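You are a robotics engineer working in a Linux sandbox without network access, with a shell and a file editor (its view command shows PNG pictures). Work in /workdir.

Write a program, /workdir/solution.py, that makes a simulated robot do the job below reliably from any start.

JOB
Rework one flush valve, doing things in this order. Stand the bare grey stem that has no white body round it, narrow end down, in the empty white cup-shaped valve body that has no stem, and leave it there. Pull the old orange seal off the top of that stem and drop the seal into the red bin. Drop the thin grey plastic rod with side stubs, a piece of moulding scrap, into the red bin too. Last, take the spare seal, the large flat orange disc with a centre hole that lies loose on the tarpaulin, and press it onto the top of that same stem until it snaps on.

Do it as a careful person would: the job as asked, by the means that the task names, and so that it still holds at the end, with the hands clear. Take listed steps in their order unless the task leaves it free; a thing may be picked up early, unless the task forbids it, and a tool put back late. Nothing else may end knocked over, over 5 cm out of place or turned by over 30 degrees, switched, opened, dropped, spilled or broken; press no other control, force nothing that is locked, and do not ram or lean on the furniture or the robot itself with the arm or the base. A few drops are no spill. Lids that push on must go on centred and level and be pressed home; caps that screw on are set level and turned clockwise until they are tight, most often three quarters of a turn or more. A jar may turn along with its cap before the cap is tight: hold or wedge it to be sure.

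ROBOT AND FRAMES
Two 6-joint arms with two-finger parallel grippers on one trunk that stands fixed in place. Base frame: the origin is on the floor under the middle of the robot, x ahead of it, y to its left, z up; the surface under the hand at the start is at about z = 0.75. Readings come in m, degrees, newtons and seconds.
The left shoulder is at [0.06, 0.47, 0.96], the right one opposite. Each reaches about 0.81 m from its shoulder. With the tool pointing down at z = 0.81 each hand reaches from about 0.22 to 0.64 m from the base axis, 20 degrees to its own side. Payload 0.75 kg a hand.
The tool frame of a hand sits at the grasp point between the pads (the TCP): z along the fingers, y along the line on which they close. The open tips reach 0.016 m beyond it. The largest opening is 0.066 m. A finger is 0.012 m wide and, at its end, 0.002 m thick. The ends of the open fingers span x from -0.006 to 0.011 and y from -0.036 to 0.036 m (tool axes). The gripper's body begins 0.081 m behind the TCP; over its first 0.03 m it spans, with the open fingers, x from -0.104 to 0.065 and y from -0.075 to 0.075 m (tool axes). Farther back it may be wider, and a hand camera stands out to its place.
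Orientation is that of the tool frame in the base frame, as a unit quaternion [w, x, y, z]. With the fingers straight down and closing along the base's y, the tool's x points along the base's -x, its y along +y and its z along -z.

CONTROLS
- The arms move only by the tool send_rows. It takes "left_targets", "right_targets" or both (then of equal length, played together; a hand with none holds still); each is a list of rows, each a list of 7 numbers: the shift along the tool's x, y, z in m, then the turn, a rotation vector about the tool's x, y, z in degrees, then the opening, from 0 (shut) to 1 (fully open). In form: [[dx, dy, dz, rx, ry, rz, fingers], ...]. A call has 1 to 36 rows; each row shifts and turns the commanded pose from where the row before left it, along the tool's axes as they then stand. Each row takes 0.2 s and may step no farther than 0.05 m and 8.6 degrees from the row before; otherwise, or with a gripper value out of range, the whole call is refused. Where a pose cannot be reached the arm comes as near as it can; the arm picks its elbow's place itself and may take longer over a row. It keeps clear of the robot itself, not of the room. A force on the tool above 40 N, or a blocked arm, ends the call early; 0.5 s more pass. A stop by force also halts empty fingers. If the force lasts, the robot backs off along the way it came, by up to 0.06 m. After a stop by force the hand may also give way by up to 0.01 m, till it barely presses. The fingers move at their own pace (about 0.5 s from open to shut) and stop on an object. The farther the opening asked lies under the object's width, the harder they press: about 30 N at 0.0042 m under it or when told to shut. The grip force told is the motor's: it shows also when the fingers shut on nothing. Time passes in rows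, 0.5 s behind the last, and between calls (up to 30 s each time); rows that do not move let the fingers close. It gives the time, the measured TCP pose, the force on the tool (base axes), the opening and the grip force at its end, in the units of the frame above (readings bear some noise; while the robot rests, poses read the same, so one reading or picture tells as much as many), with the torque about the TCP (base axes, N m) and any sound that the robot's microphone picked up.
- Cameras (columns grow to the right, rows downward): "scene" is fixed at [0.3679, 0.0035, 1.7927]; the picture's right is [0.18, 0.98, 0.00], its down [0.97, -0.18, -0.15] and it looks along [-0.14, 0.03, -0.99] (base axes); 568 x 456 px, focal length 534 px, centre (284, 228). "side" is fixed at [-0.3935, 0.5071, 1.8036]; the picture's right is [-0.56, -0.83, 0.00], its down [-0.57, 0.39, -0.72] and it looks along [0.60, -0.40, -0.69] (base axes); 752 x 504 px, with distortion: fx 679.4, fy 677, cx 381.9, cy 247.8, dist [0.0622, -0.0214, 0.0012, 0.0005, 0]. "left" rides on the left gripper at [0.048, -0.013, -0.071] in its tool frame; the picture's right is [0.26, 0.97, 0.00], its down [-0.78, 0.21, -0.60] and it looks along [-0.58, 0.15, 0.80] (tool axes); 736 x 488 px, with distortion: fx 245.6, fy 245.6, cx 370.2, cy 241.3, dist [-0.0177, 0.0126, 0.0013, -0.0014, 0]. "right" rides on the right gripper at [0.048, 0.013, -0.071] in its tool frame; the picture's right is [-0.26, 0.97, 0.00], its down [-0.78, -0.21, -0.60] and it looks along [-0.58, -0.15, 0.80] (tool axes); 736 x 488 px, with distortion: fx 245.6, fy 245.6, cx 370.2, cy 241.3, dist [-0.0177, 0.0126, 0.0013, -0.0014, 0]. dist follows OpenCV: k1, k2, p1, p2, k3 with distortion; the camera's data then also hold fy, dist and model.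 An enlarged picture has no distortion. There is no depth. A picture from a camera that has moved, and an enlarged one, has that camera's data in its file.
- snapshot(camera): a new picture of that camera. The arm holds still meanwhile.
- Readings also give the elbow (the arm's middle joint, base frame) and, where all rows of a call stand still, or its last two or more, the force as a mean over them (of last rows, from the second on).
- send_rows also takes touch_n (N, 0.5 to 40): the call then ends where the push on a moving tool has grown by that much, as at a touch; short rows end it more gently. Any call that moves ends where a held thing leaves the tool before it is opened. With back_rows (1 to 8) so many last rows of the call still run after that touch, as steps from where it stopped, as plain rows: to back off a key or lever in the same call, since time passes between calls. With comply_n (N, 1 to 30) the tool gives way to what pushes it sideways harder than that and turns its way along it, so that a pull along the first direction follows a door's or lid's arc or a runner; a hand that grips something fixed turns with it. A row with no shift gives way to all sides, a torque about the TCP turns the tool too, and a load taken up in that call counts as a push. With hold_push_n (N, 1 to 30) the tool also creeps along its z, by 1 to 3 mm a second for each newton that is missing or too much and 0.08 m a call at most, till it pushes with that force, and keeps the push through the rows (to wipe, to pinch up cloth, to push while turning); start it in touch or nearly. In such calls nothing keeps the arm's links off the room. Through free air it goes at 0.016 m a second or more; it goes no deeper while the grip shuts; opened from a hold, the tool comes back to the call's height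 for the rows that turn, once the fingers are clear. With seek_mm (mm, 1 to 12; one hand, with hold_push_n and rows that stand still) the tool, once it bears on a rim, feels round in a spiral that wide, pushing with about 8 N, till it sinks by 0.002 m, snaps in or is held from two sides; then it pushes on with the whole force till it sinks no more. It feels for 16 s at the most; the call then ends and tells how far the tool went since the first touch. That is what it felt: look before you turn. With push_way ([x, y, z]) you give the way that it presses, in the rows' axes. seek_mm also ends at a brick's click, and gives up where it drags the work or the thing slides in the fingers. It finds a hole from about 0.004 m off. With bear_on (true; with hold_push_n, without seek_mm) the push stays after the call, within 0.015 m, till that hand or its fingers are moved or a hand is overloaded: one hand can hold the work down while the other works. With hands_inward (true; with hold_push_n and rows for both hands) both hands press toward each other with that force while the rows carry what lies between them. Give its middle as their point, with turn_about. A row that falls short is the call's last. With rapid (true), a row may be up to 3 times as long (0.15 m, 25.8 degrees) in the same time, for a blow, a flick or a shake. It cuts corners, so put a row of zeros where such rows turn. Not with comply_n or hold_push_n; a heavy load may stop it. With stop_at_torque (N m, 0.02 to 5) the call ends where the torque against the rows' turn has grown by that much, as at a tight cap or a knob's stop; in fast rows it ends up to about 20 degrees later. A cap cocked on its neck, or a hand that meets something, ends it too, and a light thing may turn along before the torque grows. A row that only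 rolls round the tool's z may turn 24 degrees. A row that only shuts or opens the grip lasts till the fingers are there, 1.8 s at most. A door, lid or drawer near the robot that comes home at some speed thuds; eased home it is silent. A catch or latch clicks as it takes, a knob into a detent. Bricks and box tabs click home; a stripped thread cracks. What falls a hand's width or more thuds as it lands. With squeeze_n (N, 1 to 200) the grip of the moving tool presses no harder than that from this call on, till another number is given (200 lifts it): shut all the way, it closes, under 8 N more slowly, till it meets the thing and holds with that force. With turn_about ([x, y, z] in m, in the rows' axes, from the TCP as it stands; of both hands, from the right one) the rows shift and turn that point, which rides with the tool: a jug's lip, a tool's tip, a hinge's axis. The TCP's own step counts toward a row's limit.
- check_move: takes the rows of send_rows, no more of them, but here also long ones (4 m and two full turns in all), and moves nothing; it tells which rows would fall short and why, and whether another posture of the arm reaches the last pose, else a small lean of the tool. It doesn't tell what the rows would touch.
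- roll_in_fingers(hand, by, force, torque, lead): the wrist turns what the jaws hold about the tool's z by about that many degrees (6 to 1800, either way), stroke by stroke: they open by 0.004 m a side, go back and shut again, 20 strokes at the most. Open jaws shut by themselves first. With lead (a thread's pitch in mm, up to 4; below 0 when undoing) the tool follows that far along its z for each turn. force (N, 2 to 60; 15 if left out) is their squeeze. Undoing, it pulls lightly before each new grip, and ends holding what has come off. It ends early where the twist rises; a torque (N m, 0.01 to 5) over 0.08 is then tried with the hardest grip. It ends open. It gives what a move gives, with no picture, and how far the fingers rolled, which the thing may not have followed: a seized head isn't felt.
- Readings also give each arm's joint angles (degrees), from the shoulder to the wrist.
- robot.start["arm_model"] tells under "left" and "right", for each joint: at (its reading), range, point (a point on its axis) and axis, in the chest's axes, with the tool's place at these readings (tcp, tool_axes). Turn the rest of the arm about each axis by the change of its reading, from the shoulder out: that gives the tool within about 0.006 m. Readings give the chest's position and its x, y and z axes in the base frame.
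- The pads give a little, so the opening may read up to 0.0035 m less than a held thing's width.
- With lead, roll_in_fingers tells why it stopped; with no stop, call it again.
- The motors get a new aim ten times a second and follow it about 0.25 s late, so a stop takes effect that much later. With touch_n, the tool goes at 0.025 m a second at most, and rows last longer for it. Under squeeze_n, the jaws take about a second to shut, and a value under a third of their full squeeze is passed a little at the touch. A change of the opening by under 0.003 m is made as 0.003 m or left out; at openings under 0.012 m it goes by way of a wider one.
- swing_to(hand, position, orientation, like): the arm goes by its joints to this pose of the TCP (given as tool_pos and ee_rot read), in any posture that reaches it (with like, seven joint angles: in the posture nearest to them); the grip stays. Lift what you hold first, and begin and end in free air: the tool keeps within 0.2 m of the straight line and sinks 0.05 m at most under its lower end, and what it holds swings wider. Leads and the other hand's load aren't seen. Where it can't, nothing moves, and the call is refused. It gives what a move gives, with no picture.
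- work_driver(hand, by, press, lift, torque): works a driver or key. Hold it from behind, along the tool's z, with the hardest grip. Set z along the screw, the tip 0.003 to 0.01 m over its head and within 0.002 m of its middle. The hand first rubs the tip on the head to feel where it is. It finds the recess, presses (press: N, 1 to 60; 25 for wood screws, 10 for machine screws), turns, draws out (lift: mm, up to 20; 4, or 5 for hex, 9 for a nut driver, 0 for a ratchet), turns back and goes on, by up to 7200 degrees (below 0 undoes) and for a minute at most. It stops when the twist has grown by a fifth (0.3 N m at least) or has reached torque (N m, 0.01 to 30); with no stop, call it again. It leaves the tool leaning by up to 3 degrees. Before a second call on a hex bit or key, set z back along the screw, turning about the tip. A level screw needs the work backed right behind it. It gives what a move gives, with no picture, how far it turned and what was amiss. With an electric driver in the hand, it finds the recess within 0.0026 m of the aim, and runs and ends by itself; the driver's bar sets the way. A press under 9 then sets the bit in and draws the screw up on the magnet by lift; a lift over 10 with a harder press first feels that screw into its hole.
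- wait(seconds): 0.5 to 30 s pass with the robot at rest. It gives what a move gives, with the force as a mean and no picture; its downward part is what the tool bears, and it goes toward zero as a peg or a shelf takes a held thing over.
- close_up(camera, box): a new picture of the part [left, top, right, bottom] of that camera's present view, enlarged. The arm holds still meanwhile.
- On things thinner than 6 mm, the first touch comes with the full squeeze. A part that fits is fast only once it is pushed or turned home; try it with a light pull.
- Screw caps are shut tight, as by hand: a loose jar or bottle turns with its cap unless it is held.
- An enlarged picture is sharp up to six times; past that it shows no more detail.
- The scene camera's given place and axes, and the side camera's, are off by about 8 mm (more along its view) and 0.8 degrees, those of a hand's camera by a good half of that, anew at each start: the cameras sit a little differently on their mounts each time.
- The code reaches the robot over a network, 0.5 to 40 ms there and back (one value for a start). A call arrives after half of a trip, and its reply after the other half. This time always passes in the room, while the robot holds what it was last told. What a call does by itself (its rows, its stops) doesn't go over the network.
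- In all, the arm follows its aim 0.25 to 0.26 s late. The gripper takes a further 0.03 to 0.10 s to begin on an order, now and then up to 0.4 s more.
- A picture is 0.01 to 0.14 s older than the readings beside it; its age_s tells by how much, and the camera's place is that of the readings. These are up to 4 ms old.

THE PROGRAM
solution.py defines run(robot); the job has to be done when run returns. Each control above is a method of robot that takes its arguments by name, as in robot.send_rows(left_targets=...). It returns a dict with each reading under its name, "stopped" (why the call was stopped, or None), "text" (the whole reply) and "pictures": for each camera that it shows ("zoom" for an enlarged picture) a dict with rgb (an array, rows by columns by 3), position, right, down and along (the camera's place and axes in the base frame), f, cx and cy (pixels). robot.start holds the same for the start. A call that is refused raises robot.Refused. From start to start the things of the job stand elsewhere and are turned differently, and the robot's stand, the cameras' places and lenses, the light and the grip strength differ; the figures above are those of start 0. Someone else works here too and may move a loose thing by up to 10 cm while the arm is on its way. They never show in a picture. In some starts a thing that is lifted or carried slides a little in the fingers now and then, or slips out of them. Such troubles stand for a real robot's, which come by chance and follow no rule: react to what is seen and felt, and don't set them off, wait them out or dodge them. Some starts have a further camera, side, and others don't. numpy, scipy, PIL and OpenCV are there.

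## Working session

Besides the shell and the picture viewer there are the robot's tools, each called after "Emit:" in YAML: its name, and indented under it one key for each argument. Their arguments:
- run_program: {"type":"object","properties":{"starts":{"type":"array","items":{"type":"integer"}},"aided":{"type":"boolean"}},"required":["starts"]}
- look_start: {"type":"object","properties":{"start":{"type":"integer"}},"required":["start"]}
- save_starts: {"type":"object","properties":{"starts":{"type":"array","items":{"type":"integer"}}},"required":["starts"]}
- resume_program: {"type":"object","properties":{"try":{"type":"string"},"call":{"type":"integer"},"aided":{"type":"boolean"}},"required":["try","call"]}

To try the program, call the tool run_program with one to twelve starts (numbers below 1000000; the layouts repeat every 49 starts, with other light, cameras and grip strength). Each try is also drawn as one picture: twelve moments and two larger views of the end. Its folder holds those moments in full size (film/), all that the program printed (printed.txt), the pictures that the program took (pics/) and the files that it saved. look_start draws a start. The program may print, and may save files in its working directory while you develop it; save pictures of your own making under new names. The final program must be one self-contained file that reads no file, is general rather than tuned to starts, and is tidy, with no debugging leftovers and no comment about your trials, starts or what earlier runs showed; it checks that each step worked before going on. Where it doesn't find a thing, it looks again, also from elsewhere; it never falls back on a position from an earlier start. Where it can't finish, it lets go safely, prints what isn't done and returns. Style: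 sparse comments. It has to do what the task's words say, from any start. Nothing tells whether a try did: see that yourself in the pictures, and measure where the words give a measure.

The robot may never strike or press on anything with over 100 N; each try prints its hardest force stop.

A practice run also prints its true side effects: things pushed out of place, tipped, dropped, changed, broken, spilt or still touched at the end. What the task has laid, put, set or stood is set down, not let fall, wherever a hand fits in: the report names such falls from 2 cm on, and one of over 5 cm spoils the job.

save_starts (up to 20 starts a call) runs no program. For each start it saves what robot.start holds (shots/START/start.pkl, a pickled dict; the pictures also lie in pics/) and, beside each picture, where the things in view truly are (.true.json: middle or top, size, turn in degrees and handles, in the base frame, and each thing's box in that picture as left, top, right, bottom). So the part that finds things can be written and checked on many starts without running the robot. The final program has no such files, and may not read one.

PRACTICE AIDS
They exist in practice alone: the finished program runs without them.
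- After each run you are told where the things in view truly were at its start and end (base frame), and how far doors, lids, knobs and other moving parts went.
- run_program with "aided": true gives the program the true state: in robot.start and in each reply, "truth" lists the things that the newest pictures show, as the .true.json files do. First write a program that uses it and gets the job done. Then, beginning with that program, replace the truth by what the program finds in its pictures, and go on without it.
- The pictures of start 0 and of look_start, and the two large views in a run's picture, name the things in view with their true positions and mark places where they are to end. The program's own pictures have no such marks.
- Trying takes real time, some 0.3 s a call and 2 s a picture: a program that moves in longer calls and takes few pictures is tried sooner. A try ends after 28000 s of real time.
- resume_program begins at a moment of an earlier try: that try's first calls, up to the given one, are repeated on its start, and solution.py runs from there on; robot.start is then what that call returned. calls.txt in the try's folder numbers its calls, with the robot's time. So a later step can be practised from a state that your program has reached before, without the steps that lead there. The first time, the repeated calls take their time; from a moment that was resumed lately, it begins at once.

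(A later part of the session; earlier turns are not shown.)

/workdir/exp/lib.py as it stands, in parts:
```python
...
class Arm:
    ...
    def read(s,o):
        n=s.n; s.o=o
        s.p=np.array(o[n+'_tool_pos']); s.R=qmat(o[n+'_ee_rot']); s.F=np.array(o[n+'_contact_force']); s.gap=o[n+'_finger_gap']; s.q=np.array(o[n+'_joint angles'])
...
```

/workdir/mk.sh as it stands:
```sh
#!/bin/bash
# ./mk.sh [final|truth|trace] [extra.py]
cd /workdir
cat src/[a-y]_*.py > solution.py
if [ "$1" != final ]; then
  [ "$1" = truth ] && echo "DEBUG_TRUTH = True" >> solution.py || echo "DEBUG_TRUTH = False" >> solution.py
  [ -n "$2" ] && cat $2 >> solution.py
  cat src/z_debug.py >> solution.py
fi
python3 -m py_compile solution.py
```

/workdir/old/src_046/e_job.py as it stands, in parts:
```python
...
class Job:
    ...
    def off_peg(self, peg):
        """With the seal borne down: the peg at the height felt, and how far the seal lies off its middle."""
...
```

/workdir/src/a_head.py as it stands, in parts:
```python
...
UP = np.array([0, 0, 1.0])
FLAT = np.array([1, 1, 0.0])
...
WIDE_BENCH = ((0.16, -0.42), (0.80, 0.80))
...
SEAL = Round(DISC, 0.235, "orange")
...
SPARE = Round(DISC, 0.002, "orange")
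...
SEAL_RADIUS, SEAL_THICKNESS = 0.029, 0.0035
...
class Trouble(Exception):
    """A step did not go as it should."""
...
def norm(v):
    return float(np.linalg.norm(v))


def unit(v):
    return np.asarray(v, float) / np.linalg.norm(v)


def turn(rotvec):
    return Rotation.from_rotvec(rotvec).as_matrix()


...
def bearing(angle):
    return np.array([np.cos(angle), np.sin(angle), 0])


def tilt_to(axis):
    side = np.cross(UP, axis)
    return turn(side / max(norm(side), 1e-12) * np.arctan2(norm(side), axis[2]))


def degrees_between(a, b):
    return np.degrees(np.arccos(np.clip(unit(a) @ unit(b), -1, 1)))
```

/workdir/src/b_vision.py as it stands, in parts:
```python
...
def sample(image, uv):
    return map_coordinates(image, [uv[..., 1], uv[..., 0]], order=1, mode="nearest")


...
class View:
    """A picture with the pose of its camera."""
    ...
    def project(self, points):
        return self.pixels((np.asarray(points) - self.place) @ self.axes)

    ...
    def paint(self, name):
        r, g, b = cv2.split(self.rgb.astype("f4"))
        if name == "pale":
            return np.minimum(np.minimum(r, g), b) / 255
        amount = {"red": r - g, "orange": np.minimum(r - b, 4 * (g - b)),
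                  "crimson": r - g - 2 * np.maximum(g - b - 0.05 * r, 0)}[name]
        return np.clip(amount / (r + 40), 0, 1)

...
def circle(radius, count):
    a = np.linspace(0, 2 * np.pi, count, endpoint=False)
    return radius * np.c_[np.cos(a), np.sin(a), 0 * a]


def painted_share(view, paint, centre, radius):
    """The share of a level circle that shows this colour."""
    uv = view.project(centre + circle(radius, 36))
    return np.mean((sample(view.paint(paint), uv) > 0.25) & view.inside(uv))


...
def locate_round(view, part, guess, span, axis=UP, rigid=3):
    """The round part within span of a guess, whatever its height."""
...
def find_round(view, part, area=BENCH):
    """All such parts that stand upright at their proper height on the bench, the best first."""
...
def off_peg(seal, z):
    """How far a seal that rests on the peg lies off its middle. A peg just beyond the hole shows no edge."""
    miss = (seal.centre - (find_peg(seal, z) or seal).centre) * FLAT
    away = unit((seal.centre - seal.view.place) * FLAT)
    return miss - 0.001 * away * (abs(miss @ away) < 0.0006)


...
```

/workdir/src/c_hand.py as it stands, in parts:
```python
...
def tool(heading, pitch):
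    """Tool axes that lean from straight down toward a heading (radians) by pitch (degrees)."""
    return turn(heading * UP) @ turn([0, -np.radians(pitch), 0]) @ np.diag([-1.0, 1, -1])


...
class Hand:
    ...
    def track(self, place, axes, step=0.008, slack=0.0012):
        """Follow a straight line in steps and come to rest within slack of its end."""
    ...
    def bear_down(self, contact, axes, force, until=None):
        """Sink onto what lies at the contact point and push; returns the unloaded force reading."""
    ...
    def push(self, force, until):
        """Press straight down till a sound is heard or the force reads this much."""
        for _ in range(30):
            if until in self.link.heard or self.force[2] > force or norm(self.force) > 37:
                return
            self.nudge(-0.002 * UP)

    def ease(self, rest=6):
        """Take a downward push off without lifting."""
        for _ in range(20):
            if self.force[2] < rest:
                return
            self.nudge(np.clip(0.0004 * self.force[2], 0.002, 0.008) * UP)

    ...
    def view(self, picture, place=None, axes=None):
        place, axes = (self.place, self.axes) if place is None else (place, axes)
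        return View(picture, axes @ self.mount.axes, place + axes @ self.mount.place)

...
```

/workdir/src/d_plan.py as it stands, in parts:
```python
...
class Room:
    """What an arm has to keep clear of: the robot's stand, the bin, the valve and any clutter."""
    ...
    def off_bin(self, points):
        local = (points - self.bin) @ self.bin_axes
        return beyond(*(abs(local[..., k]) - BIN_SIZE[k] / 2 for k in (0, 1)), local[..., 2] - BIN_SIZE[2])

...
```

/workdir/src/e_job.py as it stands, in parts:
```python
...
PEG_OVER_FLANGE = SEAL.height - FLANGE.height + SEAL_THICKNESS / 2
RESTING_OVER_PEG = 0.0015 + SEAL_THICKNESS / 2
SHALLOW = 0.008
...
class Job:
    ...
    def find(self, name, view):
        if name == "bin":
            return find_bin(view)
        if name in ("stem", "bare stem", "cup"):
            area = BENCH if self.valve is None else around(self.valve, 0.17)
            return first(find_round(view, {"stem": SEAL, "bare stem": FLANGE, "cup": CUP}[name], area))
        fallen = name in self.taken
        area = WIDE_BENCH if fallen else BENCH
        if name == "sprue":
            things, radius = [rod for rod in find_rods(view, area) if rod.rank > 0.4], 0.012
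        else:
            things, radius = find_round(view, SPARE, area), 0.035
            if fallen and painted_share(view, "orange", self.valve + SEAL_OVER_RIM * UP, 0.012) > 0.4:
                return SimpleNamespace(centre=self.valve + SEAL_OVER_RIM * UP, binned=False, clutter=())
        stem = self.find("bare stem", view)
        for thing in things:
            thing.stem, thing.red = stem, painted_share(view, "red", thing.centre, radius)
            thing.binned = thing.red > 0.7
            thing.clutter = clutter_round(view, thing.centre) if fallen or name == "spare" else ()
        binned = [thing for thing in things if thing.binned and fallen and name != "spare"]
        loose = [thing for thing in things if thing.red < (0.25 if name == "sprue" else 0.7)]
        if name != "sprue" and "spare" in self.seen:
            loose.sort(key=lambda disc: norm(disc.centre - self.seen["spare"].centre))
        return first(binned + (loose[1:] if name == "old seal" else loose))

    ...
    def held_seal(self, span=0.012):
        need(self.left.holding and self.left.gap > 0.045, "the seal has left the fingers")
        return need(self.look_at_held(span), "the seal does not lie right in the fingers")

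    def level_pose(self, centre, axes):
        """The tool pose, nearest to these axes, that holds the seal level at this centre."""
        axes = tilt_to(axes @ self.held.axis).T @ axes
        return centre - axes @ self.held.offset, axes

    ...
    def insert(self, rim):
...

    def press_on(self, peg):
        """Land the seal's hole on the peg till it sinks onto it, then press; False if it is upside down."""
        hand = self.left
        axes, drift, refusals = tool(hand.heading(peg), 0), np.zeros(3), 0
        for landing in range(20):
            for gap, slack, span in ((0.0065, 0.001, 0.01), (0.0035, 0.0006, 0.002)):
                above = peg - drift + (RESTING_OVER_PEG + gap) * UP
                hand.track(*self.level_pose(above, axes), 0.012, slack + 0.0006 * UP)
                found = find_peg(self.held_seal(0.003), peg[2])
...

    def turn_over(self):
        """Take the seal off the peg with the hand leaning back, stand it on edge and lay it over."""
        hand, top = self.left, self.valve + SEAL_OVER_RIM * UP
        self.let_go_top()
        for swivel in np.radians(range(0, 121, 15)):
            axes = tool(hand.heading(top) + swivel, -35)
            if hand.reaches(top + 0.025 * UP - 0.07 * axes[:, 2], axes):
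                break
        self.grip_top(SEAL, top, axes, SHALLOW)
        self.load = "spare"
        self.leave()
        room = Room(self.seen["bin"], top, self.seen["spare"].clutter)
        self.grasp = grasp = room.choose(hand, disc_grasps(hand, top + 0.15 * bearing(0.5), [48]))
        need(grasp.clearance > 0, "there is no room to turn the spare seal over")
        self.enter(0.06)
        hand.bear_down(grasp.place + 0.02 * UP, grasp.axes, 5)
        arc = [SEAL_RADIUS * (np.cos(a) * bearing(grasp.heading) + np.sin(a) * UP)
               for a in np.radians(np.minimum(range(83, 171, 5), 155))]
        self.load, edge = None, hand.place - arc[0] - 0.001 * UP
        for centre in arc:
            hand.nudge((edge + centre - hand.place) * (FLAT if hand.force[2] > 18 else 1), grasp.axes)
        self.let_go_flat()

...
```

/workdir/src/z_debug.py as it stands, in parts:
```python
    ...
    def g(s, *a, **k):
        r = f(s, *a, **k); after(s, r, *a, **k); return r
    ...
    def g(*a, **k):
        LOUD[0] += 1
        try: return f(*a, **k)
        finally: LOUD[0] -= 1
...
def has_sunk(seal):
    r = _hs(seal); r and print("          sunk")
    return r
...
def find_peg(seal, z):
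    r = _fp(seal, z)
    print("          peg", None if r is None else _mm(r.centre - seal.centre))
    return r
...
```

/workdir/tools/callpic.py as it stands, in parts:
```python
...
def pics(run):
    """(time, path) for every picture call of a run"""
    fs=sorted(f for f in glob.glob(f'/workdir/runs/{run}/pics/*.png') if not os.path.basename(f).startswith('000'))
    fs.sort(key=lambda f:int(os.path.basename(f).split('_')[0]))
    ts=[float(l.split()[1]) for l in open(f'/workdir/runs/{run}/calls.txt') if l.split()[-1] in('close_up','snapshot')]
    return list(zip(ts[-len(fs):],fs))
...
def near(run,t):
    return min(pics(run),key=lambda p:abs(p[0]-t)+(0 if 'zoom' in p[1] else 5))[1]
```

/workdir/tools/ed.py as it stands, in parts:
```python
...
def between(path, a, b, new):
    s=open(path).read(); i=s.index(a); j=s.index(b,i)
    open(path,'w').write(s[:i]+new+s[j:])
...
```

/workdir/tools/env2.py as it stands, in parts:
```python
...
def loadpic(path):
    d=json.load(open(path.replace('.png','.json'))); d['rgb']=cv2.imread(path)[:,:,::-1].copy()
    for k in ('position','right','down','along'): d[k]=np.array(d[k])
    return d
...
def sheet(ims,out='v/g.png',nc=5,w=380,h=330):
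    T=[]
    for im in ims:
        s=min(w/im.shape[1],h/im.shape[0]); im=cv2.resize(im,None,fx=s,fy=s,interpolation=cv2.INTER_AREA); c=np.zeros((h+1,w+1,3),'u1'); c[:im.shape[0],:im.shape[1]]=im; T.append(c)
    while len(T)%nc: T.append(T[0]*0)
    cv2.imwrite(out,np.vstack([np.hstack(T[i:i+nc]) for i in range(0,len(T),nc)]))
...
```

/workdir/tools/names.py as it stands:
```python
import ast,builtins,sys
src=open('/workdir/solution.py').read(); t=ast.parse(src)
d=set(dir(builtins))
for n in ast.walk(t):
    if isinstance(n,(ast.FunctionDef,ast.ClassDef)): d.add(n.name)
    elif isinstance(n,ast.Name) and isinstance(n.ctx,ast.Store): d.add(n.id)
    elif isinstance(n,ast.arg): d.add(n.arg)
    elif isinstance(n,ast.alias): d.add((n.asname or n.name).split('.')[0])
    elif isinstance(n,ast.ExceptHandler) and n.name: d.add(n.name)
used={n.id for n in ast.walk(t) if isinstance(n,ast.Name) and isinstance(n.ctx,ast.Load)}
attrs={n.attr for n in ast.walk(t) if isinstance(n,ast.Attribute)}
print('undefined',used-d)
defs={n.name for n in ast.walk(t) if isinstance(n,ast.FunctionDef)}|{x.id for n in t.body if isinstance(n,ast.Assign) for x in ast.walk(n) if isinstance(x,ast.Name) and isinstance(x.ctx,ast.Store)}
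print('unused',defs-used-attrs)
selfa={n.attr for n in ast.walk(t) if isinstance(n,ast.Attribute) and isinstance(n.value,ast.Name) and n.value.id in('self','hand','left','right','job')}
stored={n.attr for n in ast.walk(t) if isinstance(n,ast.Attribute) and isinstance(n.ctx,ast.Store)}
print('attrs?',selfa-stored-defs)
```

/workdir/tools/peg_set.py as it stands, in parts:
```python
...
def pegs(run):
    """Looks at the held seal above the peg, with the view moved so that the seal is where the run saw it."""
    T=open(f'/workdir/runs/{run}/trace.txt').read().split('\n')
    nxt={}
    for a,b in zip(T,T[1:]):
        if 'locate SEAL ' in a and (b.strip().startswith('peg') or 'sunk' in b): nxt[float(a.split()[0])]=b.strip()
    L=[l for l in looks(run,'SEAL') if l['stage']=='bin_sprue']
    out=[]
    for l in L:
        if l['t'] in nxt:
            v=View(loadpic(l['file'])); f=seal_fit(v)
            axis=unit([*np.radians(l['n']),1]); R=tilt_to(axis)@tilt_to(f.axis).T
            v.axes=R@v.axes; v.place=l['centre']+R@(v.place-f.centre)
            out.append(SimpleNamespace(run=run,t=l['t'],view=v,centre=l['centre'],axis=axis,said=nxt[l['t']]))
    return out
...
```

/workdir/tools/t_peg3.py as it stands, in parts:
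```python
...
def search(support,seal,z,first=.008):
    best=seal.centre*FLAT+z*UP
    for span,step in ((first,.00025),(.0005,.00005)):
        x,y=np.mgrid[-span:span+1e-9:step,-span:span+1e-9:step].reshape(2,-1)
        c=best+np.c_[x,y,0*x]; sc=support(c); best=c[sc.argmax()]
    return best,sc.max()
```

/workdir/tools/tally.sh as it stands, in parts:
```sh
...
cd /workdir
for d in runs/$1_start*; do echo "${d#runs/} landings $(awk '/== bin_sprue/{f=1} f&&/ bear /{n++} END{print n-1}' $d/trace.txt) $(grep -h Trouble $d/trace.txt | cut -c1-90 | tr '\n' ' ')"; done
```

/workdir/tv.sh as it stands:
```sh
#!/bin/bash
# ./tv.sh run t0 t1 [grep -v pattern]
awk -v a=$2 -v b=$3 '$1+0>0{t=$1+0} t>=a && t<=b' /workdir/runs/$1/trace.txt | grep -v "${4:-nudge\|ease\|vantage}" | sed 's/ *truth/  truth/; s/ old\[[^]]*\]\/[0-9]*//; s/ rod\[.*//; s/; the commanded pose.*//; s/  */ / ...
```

```bash
cd /workdir && python3 - <<'E'
from tools.env2 import *
from tools.callpic import *
import re
run='073_start1200'
ts=[float(l.split()[0]) for l in open(f'runs/{run}/trace.txt').read().split('== bin_sprue')[1].split('\n') if ' bear ' in l][1:]
ims=[]
for t in ts:
    im=cv2.imread(near(run,t)); h,w=im.shape[:2]
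    im=im[int(h*.38):int(h*.66), int(w*.39):int(w*.63)]
    im=cv2.resize(im,(250,220),interpolation=cv2.INTER_CUBIC); im=(255*(im/255.)**0.7).astype('u1')
    cv2.putText(im,f"{t}",(3,14),0,0.5,(255,255,255),1); ims.append(im)
sheet(ims,'v/g.png',nc=5,w=250,h=220)
E
./tv.sh 073_start1200 385 440 "vantage" | cut -c1-130 | head -50
```

```text
 386.0 L track [0.4228 0.23 1.0277] err [-0. -0.9 0.2] off [ -1.5 -1.8 -18.3] F [ 1.7 -1.3 6. ]
 386.0 L locate FLANGE [0.4062 0.2752 0.9618] d [1.3 1.2 0.3] n [1.1 0.9] fit 0.78
 389.5 L track [0.4287 0.2735 1.02 ] err [-0.8 1. -0.5] off [-2.7 -0.8 -3. ] F [15.6 -9.3 5.8]
 389.5 L locate FLANGE [0.4052 0.2748 0.9614] d [-1. -0.3 -0.4] n [0. 0.] fit 0.57
 391.3 L track [0.4077 0.2732 1.0121] err [ 0.4 0.2 -0.1] off [-3.6 -3. -3.6] F [15.8 -7.9 4.3]
 391.3 L locate SEAL [0.4055 0.2752 0.9958] d [ 0. 0. -0.] n [ 0. -0.3] fit 0.95
 peg [-1.5 -0.9 -9.7]
 396.1 L track [0.4066 0.2726 1.0091] err [-0.4 0.5 0.8] off [-0.4 -1.9 -5.9] F [-0.6 0. -3.5]
 396.1 L locate SEAL [0.4037 0.2749 0.9937] d [-0. -0. 0.] n [-0.3 0.1] fit 0.93
 peg [ 0.5 -0.5 -7.6]
 402.2 L bear at [ 0.3 0.1 -0.7] free 4 F [ 5.3 -2.6 10.7] off [ -2.2 -1.4 -16.9]
 402.2 L locate SEAL [0.4045 0.2745 0.9887] d [-0. 0. 0.] n [-0.2 -0.1] fit 0.94
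 peg [ 0.6 -0.4 -3.2]
 403.2 L nudge [-0. -0. -2.] at [ 408. 272.4 1004.8] F [ 6. -3.7 13.2]
 403.9 L nudge [-0. -0. -2.] at [ 408.9 271.8 1004.9] F [ 8.4 -4.2 16.6]
 404.6 L nudge [-0. -0. -2.] at [ 409.1 271.6 1004.8] F [10.5 -5.7 19.5]
 404.6 L locate SEAL [0.4068 0.2732 0.9886] d [ 0. 0. -0.] n [-1.2 0.5] fit 0.94
 405.4 L ease [0.4065 0.2732 1.0048] F [-6.4 4.7 1.2]
 406.9 L track [0.407 0.2724 1.0114] err [ 0.7 -0.4 -0.4] off [ 0.6 -3.3 -10. ] F [-12.1 8.1 -7.6]
 406.9 L locate SEAL [0.405 0.2739 0.9949] d [ 0. -0. 0.] n [ 0.5 -0.5] fit 0.93
 peg [ 0.1 0.3 -9.4]
 413.1 L track [0.4079 0.2723 1.0084] err [-0.2 0.1 0.4] off [ 0.3 -3.6 0.6] F [ 4.6 -2.5 -3.6]
 413.1 L locate SEAL [0.405 0.2742 0.9926] d [ 0. 0. -0.] n [ 0.3 -0.2] fit 0.94
 peg [-0.6 -0.1 -7.2]
 422.7 L bear at [ 1. -1.7 -0.2] free 4 F [ 7.7 -3.6 17.1] off [ -3.1 -0.6 -21.3]
 422.7 L locate SEAL [0.4058 0.272 0.9885] d [-0. 0. 0.] n [-0.6 0.5] fit 0.94
 peg [ 0.2 -0.4 -3.2]
 423.7 L nudge [-0. -0. -2.] at [ 408.7 270.1 1004.6] F [10. -4.7 17.8]
 424.4 L nudge [-0. -0. -2.] at [ 409.8 269.5 1004.7] F [ 8.9 -5.4 21.8]
 424.4 L locate SEAL [0.4075 0.271 0.9885] d [-0. 0. -0.] n [0.8 0.1] fit 0.93
 425.2 L ease [0.4071 0.2707 1.0046] F [-6. 3.6 5.3]
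 430.3 L track [0.4071 0.2721 1.0113] err [ 0.1 -0.3 1.2] off [-1.8 -0.9 -5.7] F [12.5 -8.7 5.9]
 430.3 L locate SEAL [0.4052 0.2732 0.9962] d [-0. -0. -0.] n [-0. 0.3] fit 0.93
 peg [ -0.2 0.1 -11. ]
 432.0 L track [0.4077 0.2714 1.0083] err [-0. -0.1 0.7] off [ -1.9 -2.3 -10. ] F [ 9.3 -4. 5.9]
 432.0 L locate SEAL [0.4058 0.2728 0.9927] d [-0. 0. 0.] n [-0.5 0.2] fit 0.93
 peg [-0.5 0.9 -7.5]
 437.4 L bear at [ 3.5 -0.7 0.6] free 5.9 F [ 5.2 -3.4 13.6] off [ -2.6 -0.4 -20.3]
 437.4 L locate SEAL [0.4097 0.2724 0.989 ] d [-0. 0. 0.] n [-0.9 0.6] fit 0.93
 peg [-0.5 0.9 -3.2]
 438.4 L nudge [-0. -0. -2.] at [ 412.7 270.7 1005.1] F [ 7. -5.1 17.7]
 439.1 L nudge [-0. -0. -2.] at [ 413.8 270.4 1005. ] F [ 9.6 -5.3 19.3]
 439.8 L nudge [-0. -0. -2.] at [ 413.7 270.5 1004.9] F [ 9.9 -5.9 21.9]
 439.8 L locate SEAL [0.4121 0.2717 0.9886] d [ 0. 0. -0.] n [-1.1 0.9] fit 0.95
```

View /workdir/v/g.png

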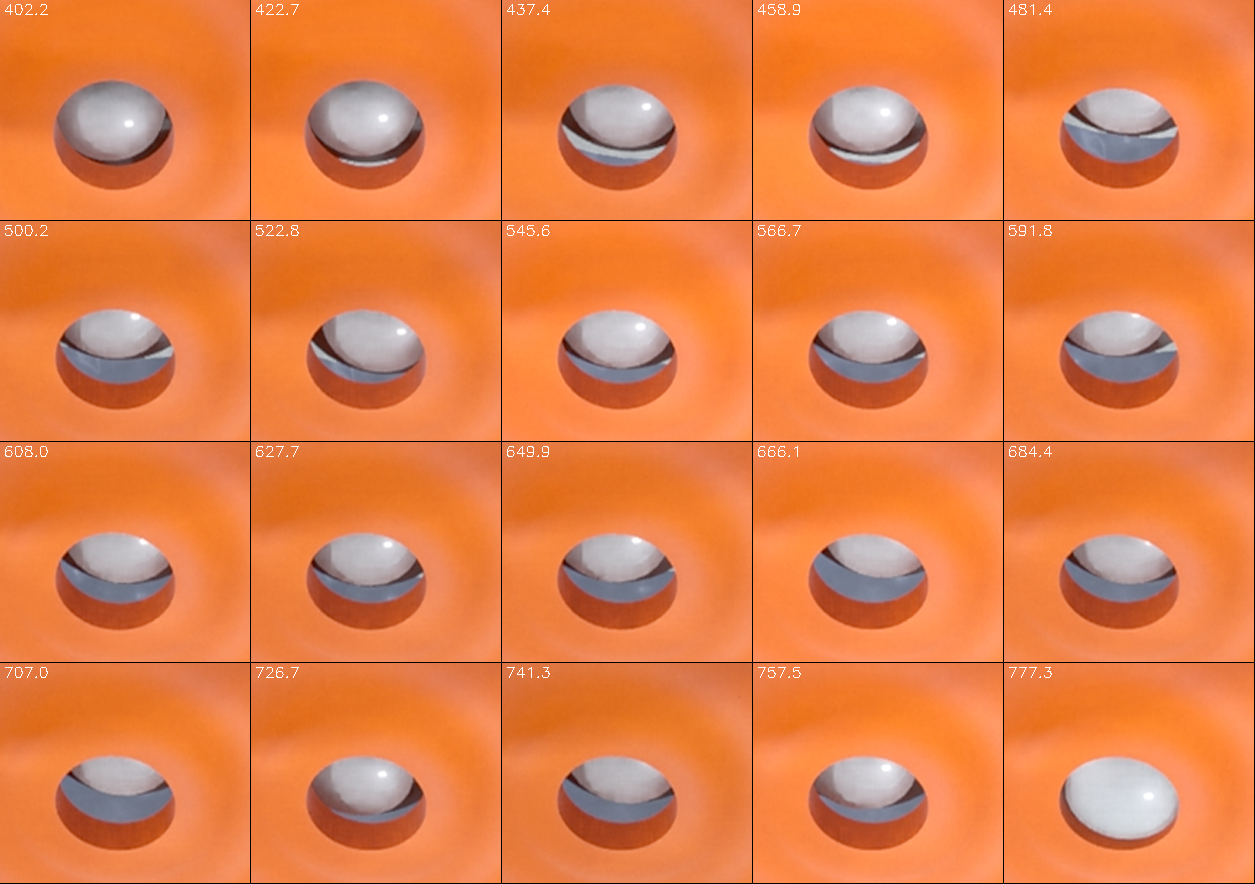

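```bash
cd /workdir && cat > tools/land.py <<'E'
import glob,re,numpy as np
vec=lambda s:np.array(s.split(),float)
def rt(r,v):
    o=r['trk'][:2]-[0.06,0.47]; o/=np.linalg.norm(o); return np.array([v[:2]@o, v[:2]@[-o[1],o[0]]])
def load(*batches):
  rows=[]
  for d in sorted(sum((glob.glob(f'/workdir/runs/{b}_*') for b in batches),[])):
    L=open(d+'/trace.txt').read().split('== bin_sprue')[-1].split('\n')
    pre=None;cur=None;n=0;trk=None;seal=None
    for l in L:
        if ' track ' in l:
            trk=vec(re.search(r'track \[([^\]]*)\]',l).group(1)); err=vec(re.search(r'err \[([^\]]*)\]',l).group(1)); F0=vec(re.search(r'F \[([^\]]*)\]',l).group(1))
            if cur: rows.append(cur); cur=None
            pre=None
        m=re.search(r'locate SEAL \[([^\]]*)\] d \[([^\]]*)\] n \[([^\]]*)\]',l)
        if m:
            seal=vec(m.group(1))
            if cur: cur['n_'].append(vec(m.group(3))); cur['seal'].append(seal)
        m=re.search(r'peg \[([^\]]*)\]',l)
        if m:
            if cur is None: pre=vec(m.group(1))
            else: cur['post'].append(vec(m.group(1)))
        if ' bear ' in l and trk is not None and trk[2]>0.95:
            n+=1
            cur=dict(d=d.split('/')[-1],t=float(l.split()[0]),n=n,pre=pre,at=vec(re.search(r'at \[([^\]]*)\]',l).group(1)),F=vec(re.search(r'F \[([^\]]*)\]',l).group(1)),F0=F0,post=[],sunk=False,trk=trk,n_=[],seal=[],pushes=0,hover=seal,off=seal-(trk+err/1e3),direct=False)
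        if 'nudge' in l and cur and not cur['sunk']: cur['pushes']+=1
        if 'sunk' in l and cur:
            if not cur['sunk']: cur['direct']=len(cur['n_'])==1
            cur['sunk']=True
  return rows
E
python3 - <<'E'
from tools.land import *
R=load('064','065','072','073')
print(len(R),'direct',sum(r['direct'] for r in R),'pushed',sum(r['pushes']>0 for r in R),'sunk by push',sum(r['sunk'] and not r['direct'] for r in R))
print('sunk by push, miss out/side:',[(-rt(r,r['post'][0])).round(1).tolist() if r['post'] else None for r in R if r['sunk'] and not r['direct']])
N=[r for r in R if not r['sunk'] and r['pushes'] and r['post']]
print('pushed in vain, miss:',[(-rt(r,r['post'][0])).round(1).tolist() for r in N if np.hypot(*r['post'][0][:2])<0.9])
print('pivot at landing',np.mean([rt(r,r['n_'][0]) for r in N],0).round(2),'at push',np.mean([rt(r,r['n_'][1]) for r in N if len(r['n_'])>1],0).round(2))
print('slide in push',np.mean([rt(r,1e3*(r['seal'][1]-r['seal'][0])) for r in N if len(r['n_'])>1],0).round(2))
# lean of the hand from the seal's offset
for lo,hi in ((1,1),(2,2),(3,4),(5,8),(9,20)):
    S=[r for r in R if lo<=r['n']<=hi]; print(lo,hi,len(S),'sunk',np.mean([r['sunk'] for r in S]).round(2),'off out',np.mean([rt(r,1e3*r['off'])[0] for r in S]).round(1))
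print('pre+at (out) sunk direct',np.round([(-rt(r,r['pre'])+0*rt(r,r['at']))[0] for r in R if r['direct'] and r['pre'] is not None],1))
E
```

```text
192 direct 46 pushed 118 sunk by push 2
sunk by push, miss out/side: [[0.2, 0.2], [-0.8, -0.2]]
pushed in vain, miss: [[0.6, -0.0], [0.5, -0.0], [-0.7, -0.1], [0.2, 0.1], [-0.3, 0.0], [0.0, -0.7], [0.2, 0.6], [-0.6, -0.4], [-0.0, -0.0], [0.4, 0.2], [0.5, -0.5], [0.3, -0.1], [0.3, -0.7], [0.3, -0.5], [-0.1, 0.5], [-0.0, -0.1], [0.6, -0.5], [-0.5, -0.2], [-0.5, 0.1], [0.1, -0.2], [-0.3, 0.4], [0.4, -0.7], [0.3, -0.1], [0.2, -0.2], [0.3, -0.2], [0.3, -0.2], [0.0, -0.4], [0.7, -0.3], [0.1, -0.2], [0.1, 0.7], [0.1, 0.1], [-0.2, 0.7], [-0.6, 0.4], [0.7, -0.4], [0.6, -0.2], [-0.7, 0.1], [-0.4, 0.2], [-0.1, 0.5], [0.0, 0.1], [0.5, 0.3], [0.7, -0.3], [0.2, 0.5], [0.6, -0.4], [0.4, 0.3], [0.3, -0.7], [0.2, 0.6], [0.4, -0.2], [0.6, -0.2], [0.8, -0.3], [0.4, -0.0], [-0.2, 0.7]]
pivot at landing [-0.53 -0.  ] at push [-1.16  0.02]
slide in push [ 1.6  -0.02]
1 1 47 sunk 0.43 off out -1.8
2 2 28 sunk 0.25 off out -1.8
3 4 37 sunk 0.19 off out -1.6
5 8 46 sunk 0.13 off out -1.4
9 20 34 sunk 0.24 off out -1.5
pre+at (out) sunk direct [-0.  -0.7  0.6 -0.3  0.1 -0.3  0.3 -0.2 -1.3 -1.1 -1.4 -1.2  0.2  0.4
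 -2.2 -0.1  0.6 -0.5 -1.7  0.3 -0.3 -2.1 -0.1  0.3 -0.6 -1.7 -0.8 -0.5
 -1.8  0.1 -0.1 -0.2  1.   0.6 -0.1 -0.4  0.2 -0.2  0.4 -0.1 -1.2  0.
 -0.6  0.1 -0.5  0.2]
```

```bash
cd /workdir && python3 - <<'E'
import json,glob
f=glob.glob('shots/0/pics/*scene*.true.json')[0]
d=json.load(open(f)); 
for t in (d if isinstance(d,list) else d.get('things',d))[:3]: print(t)
E
grep -l "LAND" runs/*/trace.txt | head; grep -l seek runs/*/solution.py | head -3; ls tests old
```

```text
{'name': 'pull-out valve stem', 'centre': [0.43, 0.13, 0.869], 'size': [0.059, 0.059, 0.238], 'yaw': -90.0, 'tilt': 0, 'foot_top_z': [0.75, 0.988], 'box': [340, 316, 370, 353]}
{'name': 'take-apart flush valve', 'centre': [0.35, 0.27, 0.809], 'size': [0.078, 0.078, 0.118], 'yaw': -90.0, 'tilt': 0, 'foot_top_z': [0.75, 0.868], 'box': [393, 248, 447, 293]}
{'name': 'orange seal', 'centre': [0.43, 0.13, 0.985], 'size': [0.058, 0.058, 0.004], 'yaw': -90.0, 'tilt': 0, 'foot_top_z': [0.983, 0.987], 'box': [346, 316, 385, 356]}
runs/047_start1154/trace.txt
runs/026_start0/solution.py
runs/027_start0/solution.py
old:
src_028
src_030
src_038
src_044
src_046
src_064
src_065pre
src_072

tests:
askew.py
crowd.py
inserts.py
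landings.py
slide_log.py
slides.py
slides_high.py
```

```bash
cd /workdir && grep LAND runs/047_start1154/trace.txt | sed 's/  */ /g; s/ F .*//; s/array//' | cut -c1-150
```

```text
LAND 0 bias [0.8 0. ] hover [-0.1 0. ] 5.3 landed [1. 0.2] z 989.2 ('miss', ([-0.1, -0.3])) tilt 4.2
LAND 1 bias [-0. 0.5] hover [-0.5 0.3] 5.2 landed [ 2.1 -0.9] z 986.2 SUNK tilt 4.2
LAND 2 bias [-0.8 -0.4] hover [-0.9 0.3] 3.5 landed [ 1.2 -1.9] z 989.5 ('miss', ([ 1., -2.])) tilt 4.2
LAND 3 bias [-1.6 0.5] hover [-1.4 0.4] 6.7 landed [-1.2 -1. ] z 985.9 SUNK tilt 4.0
LAND 4 bias [-2.4 -0.2] hover [-0.2 -2.1] 1.0 landed [-1.9 -0.4] z 989.3 ('miss', ([-0.4, -1.7])) tilt 3.5
LAND 5 bias [ 0.8 -0.1] hover [-0.4 2.1] 3.5 landed [ 1.9 -1. ] z 989.2 ('miss', ([ 1.5, -0.8])) tilt 3.4
LAND 6 bias [-0. 0.4] hover [0.5 0.4] 6.7 landed [ 1.9 -2. ] z 985.8 SUNK tilt 3.2
LAND 7 bias [-0.8 -0.1] hover [-2.7 -0.1] 3.9 landed [ 1.8 -0.6] z 989.2 ('miss', ([ 2.7, -0.6])) tilt 3.1
LAND 8 bias [-1.6 0.1] hover [-1.1 -0.3] 1.6 landed [-0. -1.5] z 989.4 ('miss', ([ 1. , -0.9])) tilt 3.4
LAND 9 bias [-2.4 -0.6] hover [-1.6 -0.6] 2.8 landed [-1.4 -0.6] z 989.4 ('miss', ([-0.2, -1.2])) tilt 3.4
LAND 10 bias [0.8 0.3] hover [1.2 0.2] 2.4 landed [ 3.2 -0.3] z 989.2 ('miss', ([ 2.4, -0.2])) tilt 3.3
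LAND 11 bias [-0. 0.] hover [0.3 0.2] 5.5 landed [ 1.2 -0.5] z 985.9 SUNK tilt 3.1
LAND 12 bias [-0.8 -0.2] hover [-0.8 -0.5] 3.5 landed [ 1. -0.5] z 988.9 ('miss', ([ 0. , -0.7])) tilt 3.1
LAND 13 bias [-1.6 0.3] hover [-3. -0.] 3.3 landed [0. 0.1] z 989.0 ('miss', ([-0.3, -0.3])) tilt 3.1
LAND 14 bias [-2.4 -0.2] hover [-1.8 -0.1] 1.2 landed [-2.1 -0.6] z 989.5 ('miss', ([-0.3, -1.5])) tilt 3.1
LAND 15 bias [ 0.8 -0.1] hover [0.5 0.4] 3.8 landed [ 1.5 -1.5] z 989.1 ('miss', ([ 1.6, -1.7])) tilt 3.1
LAND 16 bias [ 0. -0.4] hover [-0.4 -0.7] 3.4 landed [ 2.2 -0.8] z 989.2 ('miss', ([ 1.5, -0.8])) tilt 3.2
LAND 17 bias [-0.8 -0.1] hover [-0.6 -0. ] 3.2 landed [-0.8 -0.4] z 988.9 ('miss', ([-0.2, -0.6])) tilt 3.4
LAND 18 bias [-1.6 -0.4] hover [-2. -0.] 1.8 landed [ 0.3 -1.3] z 989.2 ('miss', ([ 0.3, -1.6])) tilt 3.4
LAND 19 bias [-2.4 -0.3] hover [-1.4 -0.7] 2.9 landed [-1.9 -1.1] z 989.1 ('miss', ([-0.5, -1.7])) tilt 3.3
LAND 20 bias [0.8 0.3] hover [0.6 0.6] 3.7 landed [2.2 0.5] z 989.4 ('miss', ([2.8, 0.4])) tilt 3.3
LAND 21 bias [ 0. -0.3] hover [ 0.8 -0.6] 4.5 landed [ 0.1 -1.3] z 986.2 SUNK tilt 3.2
LAND 22 bias [-0.8 -0. ] hover [-1.8 0.1] 2.5 landed [ 0.9 -1.6] z 988.9 ('miss', ([-0.4, -0.5])) tilt 3.3
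LAND 23 bias [-1.6 0.6] hover [-1.6 0.9] 1.4 landed [-1. -0.1] z 989.4 ('miss', ([-0.1, -0. ])) tilt 3.2
LAND 24 bias [-2.4 0.6] hover [-0.3 -0.1] -0.1 landed [-2. -0.] z 989.7 ('miss', ([-0., -1.])) tilt 3.0
LAND 25 bias [0.8 0.3] hover [-1.4 1.7] 2.4 landed [ 2.2 -0.4] z 989.2 ('miss', ([1.9, 0.4])) tilt 3.1
LAND 26 bias [-0. 0.] hover [-0.1 0.2] 4.1 landed [ 0.8 -0.1] z 989.1 ('miss', ([ 0.2, -0.1])) tilt 3.2
LAND 27 bias [-0.8 -0.3] hover [-0.5 -0.9] 7.5 landed [-0.1 -0.9] z 986.4 SUNK tilt 3.3
```

```bash
cd /workdir && cat > /tmp/cres.py <<'E'
import sys; sys.path.insert(0,'/workdir')
from tools.env2 import *
from tools.callpic import near
from tools.land import load, rt
from multiprocessing import Pool
R=[r for r in load('064','065','072','073') if not r['direct'] and r['seal']]
def one(r):
    v=View(loadpic(near(r['d'],r['t'])))
    s=locate_round(v,SEAL,r['seal'][0],0.012,UP,0)
    if not s or s.fit<0.7: return None
    # re-express so that the seal is level
    T=tilt_to(s.axis).T; v.axes=T@v.axes; v.place=s.centre+T@(v.place-s.centre); s.axis=UP; s.view=v
    away=unit((s.centre-v.place)*FLAT); side=np.cross(UP,away); ob=degrees_between(v.place-s.centre,UP)
    out=[]
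    for depth in (0.0015,0.0005):
        p=find_peg(s,s.centre[2]-SEAL_THICKNESS/2-depth)
        out+=[np.nan]*2 if p is None else [1e3*(s.centre-p.centre)@away,1e3*(s.centre-p.centre)@side]
    rad=np.arange(0.000,0.0075,0.0001)
    prof=np.mean([sample(v.paint('pale'),v.project(s.centre-SEAL_THICKNESS/2*UP+rad[:,None]*(turn(a*UP)@away))) for a in (-.1,0,.1)],0)
    red=np.mean([sample(v.paint('red'),v.project(s.centre-SEAL_THICKNESS/2*UP+rad[:,None]*(turn(a*UP)@away))) for a in (-.1,0,.1)],0)
    return dict(r,ob=ob,m=out,prof=prof,red=red)
if __name__=='__main__':
    O=[o for o in Pool(4).map(one,R) if o]
    pickle.dump(O,open('/tmp/cres.pkl','wb')); print(len(O))
E
timeout 500 python3 /tmp/cres.py; python3 - <<'E'
import pickle,numpy as np,cv2
O=pickle.load(open('/tmp/cres.pkl','rb'))
im=np.full((620,1300,3),255,'u1')
for k,(i,name) in enumerate(((0,'depth1.5'),(2,'depth0.5'))):
    x0=20+k*330
    for v in range(-3,5): cv2.line(im,(x0,int(350-v*80)),(x0+300,int(350-v*80)),(200,200,200) if v else (0,0,0),1)
    for o in O:
        m=o['m']
        if np.isfinite(m[i]): cv2.circle(im,(int(x0+(o['ob']-25)*8),int(350-m[i]*80)),3,(0,0,255) if abs(m[i+1])<0.45 else (255,180,120),-1)
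    cv2.putText(im,name+' vs obliquity 25..62',(x0,15),0,0.5,(0,0,0))
S=sorted([o for o in O if abs(o['m'][1])<0.6],key=lambda o:o['m'][0])
for j,o in enumerate(S):
    row=np.clip(o['prof']/o['prof'].max(),0,1)**0.7*255
    im[20+j*7:27+j*7,700:700+75*7]=np.repeat(row,7)[None,:,None]
    cv2.putText(im,f"{o['m'][0]:.1f} {o['ob']:.0f}",(1230,27+j*7),0,0.28,(0,0,0))
cv2.line(im,(700+60*7,0),(700+60*7,619),(0,0,255))
cv2.imwrite('/workdir/v/g.png',im); print(len(S))
E
```

```text
146
79
```

View /workdir/v/g.png

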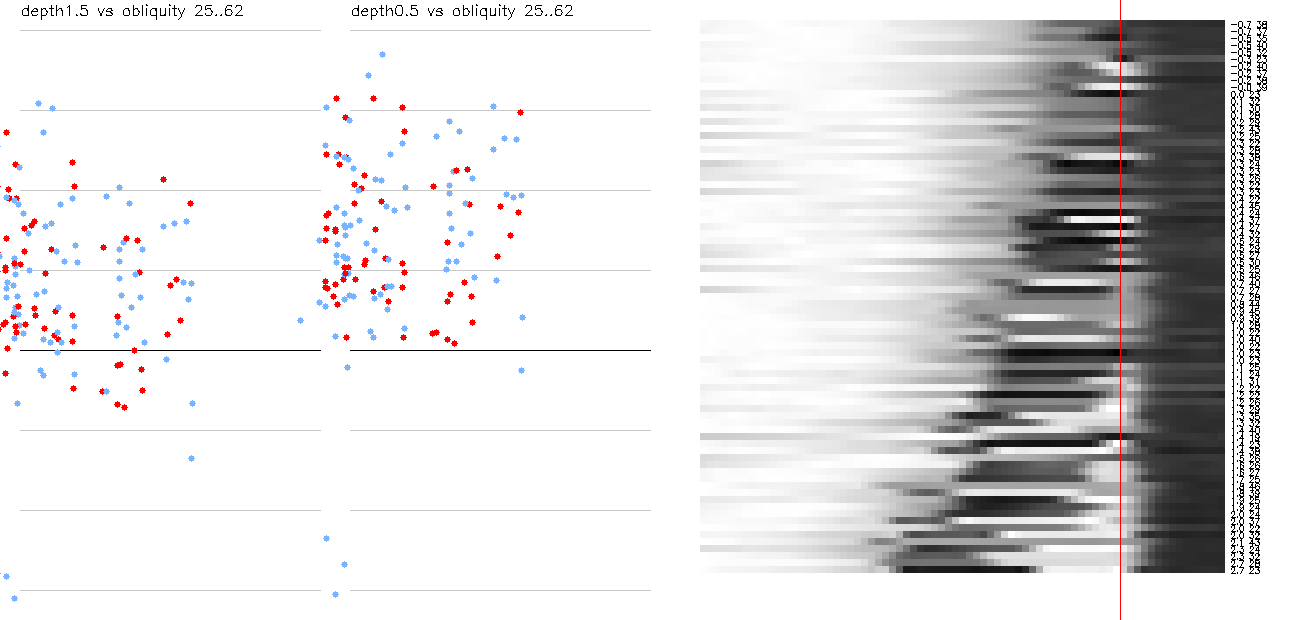

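```bash
cd /workdir && python3 - <<'E'
from tools.ed import *
sub(J,"RESTING_OVER_PEG = 0.0015 + SEAL_THICKNESS / 2","RESTING_OVER_PEG = 0.0005 + SEAL_THICKNESS / 2")
between(J,"    def press_on(self, peg):","    def turn_over(self):",'''    def land_on(self, peg, drift, axes):
        """Line the seal's hole up with the peg and set it down, allowing for the arm's drift under load."""
        hand = self.left
        for gap, slack, span in ((0.0065, 0.001, 0.01), (0.004, 0.0006, 0.002)):
            above = peg - drift + (RESTING_OVER_PEG + gap) * UP
            hand.track(*self.level_pose(above, axes), 0.012, slack + 0.0006 * UP)
            found = find_peg(self.held_seal(0.003), peg[2])
            if found and norm(found.centre - peg) < span:
                peg = found.centre
        place, axes = self.level_pose(peg - drift + RESTING_OVER_PEG * UP, axes)
        return peg, hand.bear_down(place, axes, 6, until="snap")

    def press_on(self, peg):
        """Land the seal till it sinks onto the peg, then press; False if it is upside down."""
        hand, heading = self.left, self.left.heading(peg)
        drift, refusals = 0.0006 * bearing(heading), 0
        for _ in range(20):
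            peg, free = self.land_on(peg, drift, tool(heading, 0))
            seal = self.held_seal(0.003)
            if has_sunk(seal):
                hand.push(free + 27 + 3 * refusals, "snap")
            else:
                peg = peg * FLAT + (seal.centre[2] - RESTING_OVER_PEG) * UP
                miss = off_peg(seal, peg[2])
                if norm(miss) > 0.003:
                    peg = peg * UP + (seal.centre - miss) * FLAT
                else:
                    drift = np.clip(drift + 0.4 * miss, -0.0015, 0.0015)
            hand.ease()
            if "snap" in self.link.heard:
                return True
            refusals += has_sunk(seal) and has_sunk(self.held_seal(0.003))
            if refusals > (0 if self.fell else 3):
                return False
        raise Trouble("the spare seal does not snap on")

''')
sub(V,'''    away = unit((seal.centre - seal.view.place) * FLAT)
    return miss - 0.001 * away * (abs(miss @ away) < 0.0006)''','''    return miss if norm(miss) > 0.0005 else 0.001 * unit((seal.view.place - seal.centre) * FLAT)''')
E
sed -n '/def press_on/,/def fit_spare/p' src/e_job.py | grep -n "def " ; python3 - <<'E'
from tools.env2 import *
from tools.callpic import *
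P=[p for p in pics('073_start1231') if 180<p[0]<201]; print([(t,f.split('/')[-1]) for t,f in P])
ims=[]
for t,f in P:
    if 'zoom' in f: continue
    v=View(loadpic(f)); 
    for d in find_round(v,SPARE,WIDE_BENCH): print(t,d.centre,round(d.rank,2),painted_share(v,'red',d.centre,0.035))
    uv=v.project([0.32,-0.17,0.8]).astype(int); ims.append(v.rgb[max(0,uv[1]-110):uv[1]+110,max(0,uv[0]-110):uv[0]+110,::-1].copy())
sheet(ims,'v/g.png',nc=4,w=320,h=320)
E
```

```text
1:    def press_on(self, peg):
25:    def turn_over(self):
48:    def fit_spare(self):
[(185.2, '236_scene.png'), (192.0, '240_scene.png'), (193.7, '242_scene.png'), (193.7, '243_scene.png'), (195.8, '245_side.png'), (195.9, '246_side.png'), (198.6, '248_left.png'), (200.4, '250_left.png')]
185.2 [0.4945 0.2148 0.752 ] 1.87 0.0
192.0 [0.4945 0.2148 0.752 ] 1.87 0.0
192.0 [ 0.2967 -0.112   0.752 ] 1.86 0.4166666666666667
193.7 [0.4945 0.2148 0.752 ] 1.88 0.0
193.7 [ 0.2967 -0.112   0.752 ] 1.86 0.4444444444444444
193.7 [0.4945 0.2148 0.752 ] 1.87 0.0
193.7 [ 0.2967 -0.112   0.752 ] 1.86 0.4444444444444444
198.6 [0.495  0.1778 0.752 ] 1.87 0.0
200.4 [ 0.2959 -0.1591  0.752 ] 1.36 1.0
```

View /workdir/v/g.png

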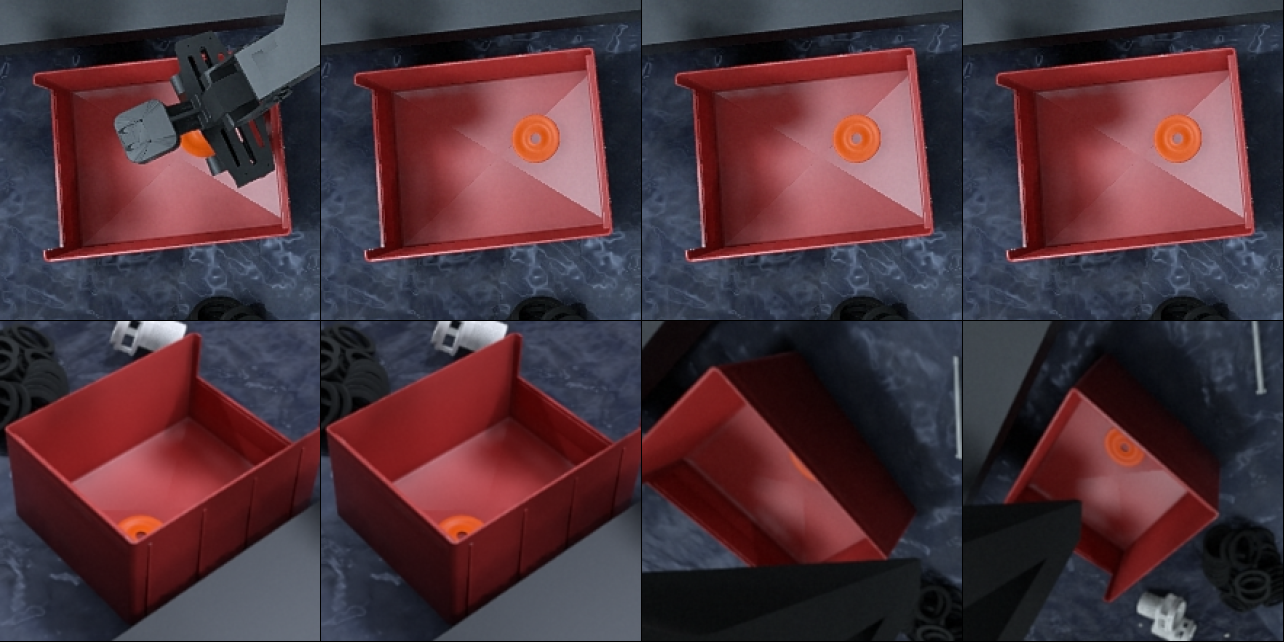

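```bash
cd /workdir && python3 - <<'E'
from tools.ed import *
sub(J,'''        stem = self.find("bare stem", view)
''','''        stem, room = self.find("bare stem", view), Room(self.seen["bin"], self.valve)
''')
sub(J,"thing.binned = thing.red > 0.7\n","thing.binned = thing.red > 0.7 or room.off_bin(thing.centre) < -0.02\n")
sub(J,'''loose = [thing for thing in things if thing.red < (0.25 if name == "sprue" else 0.7)]''','''loose = [thing for thing in things if not thing.binned and (name != "sprue" or thing.red < 0.25)]''')
E
./mk.sh trace && python3 tools/names.py
```

```text
undefined {'RESUME'}
unused {'__getattr__'}
attrs? set()
```

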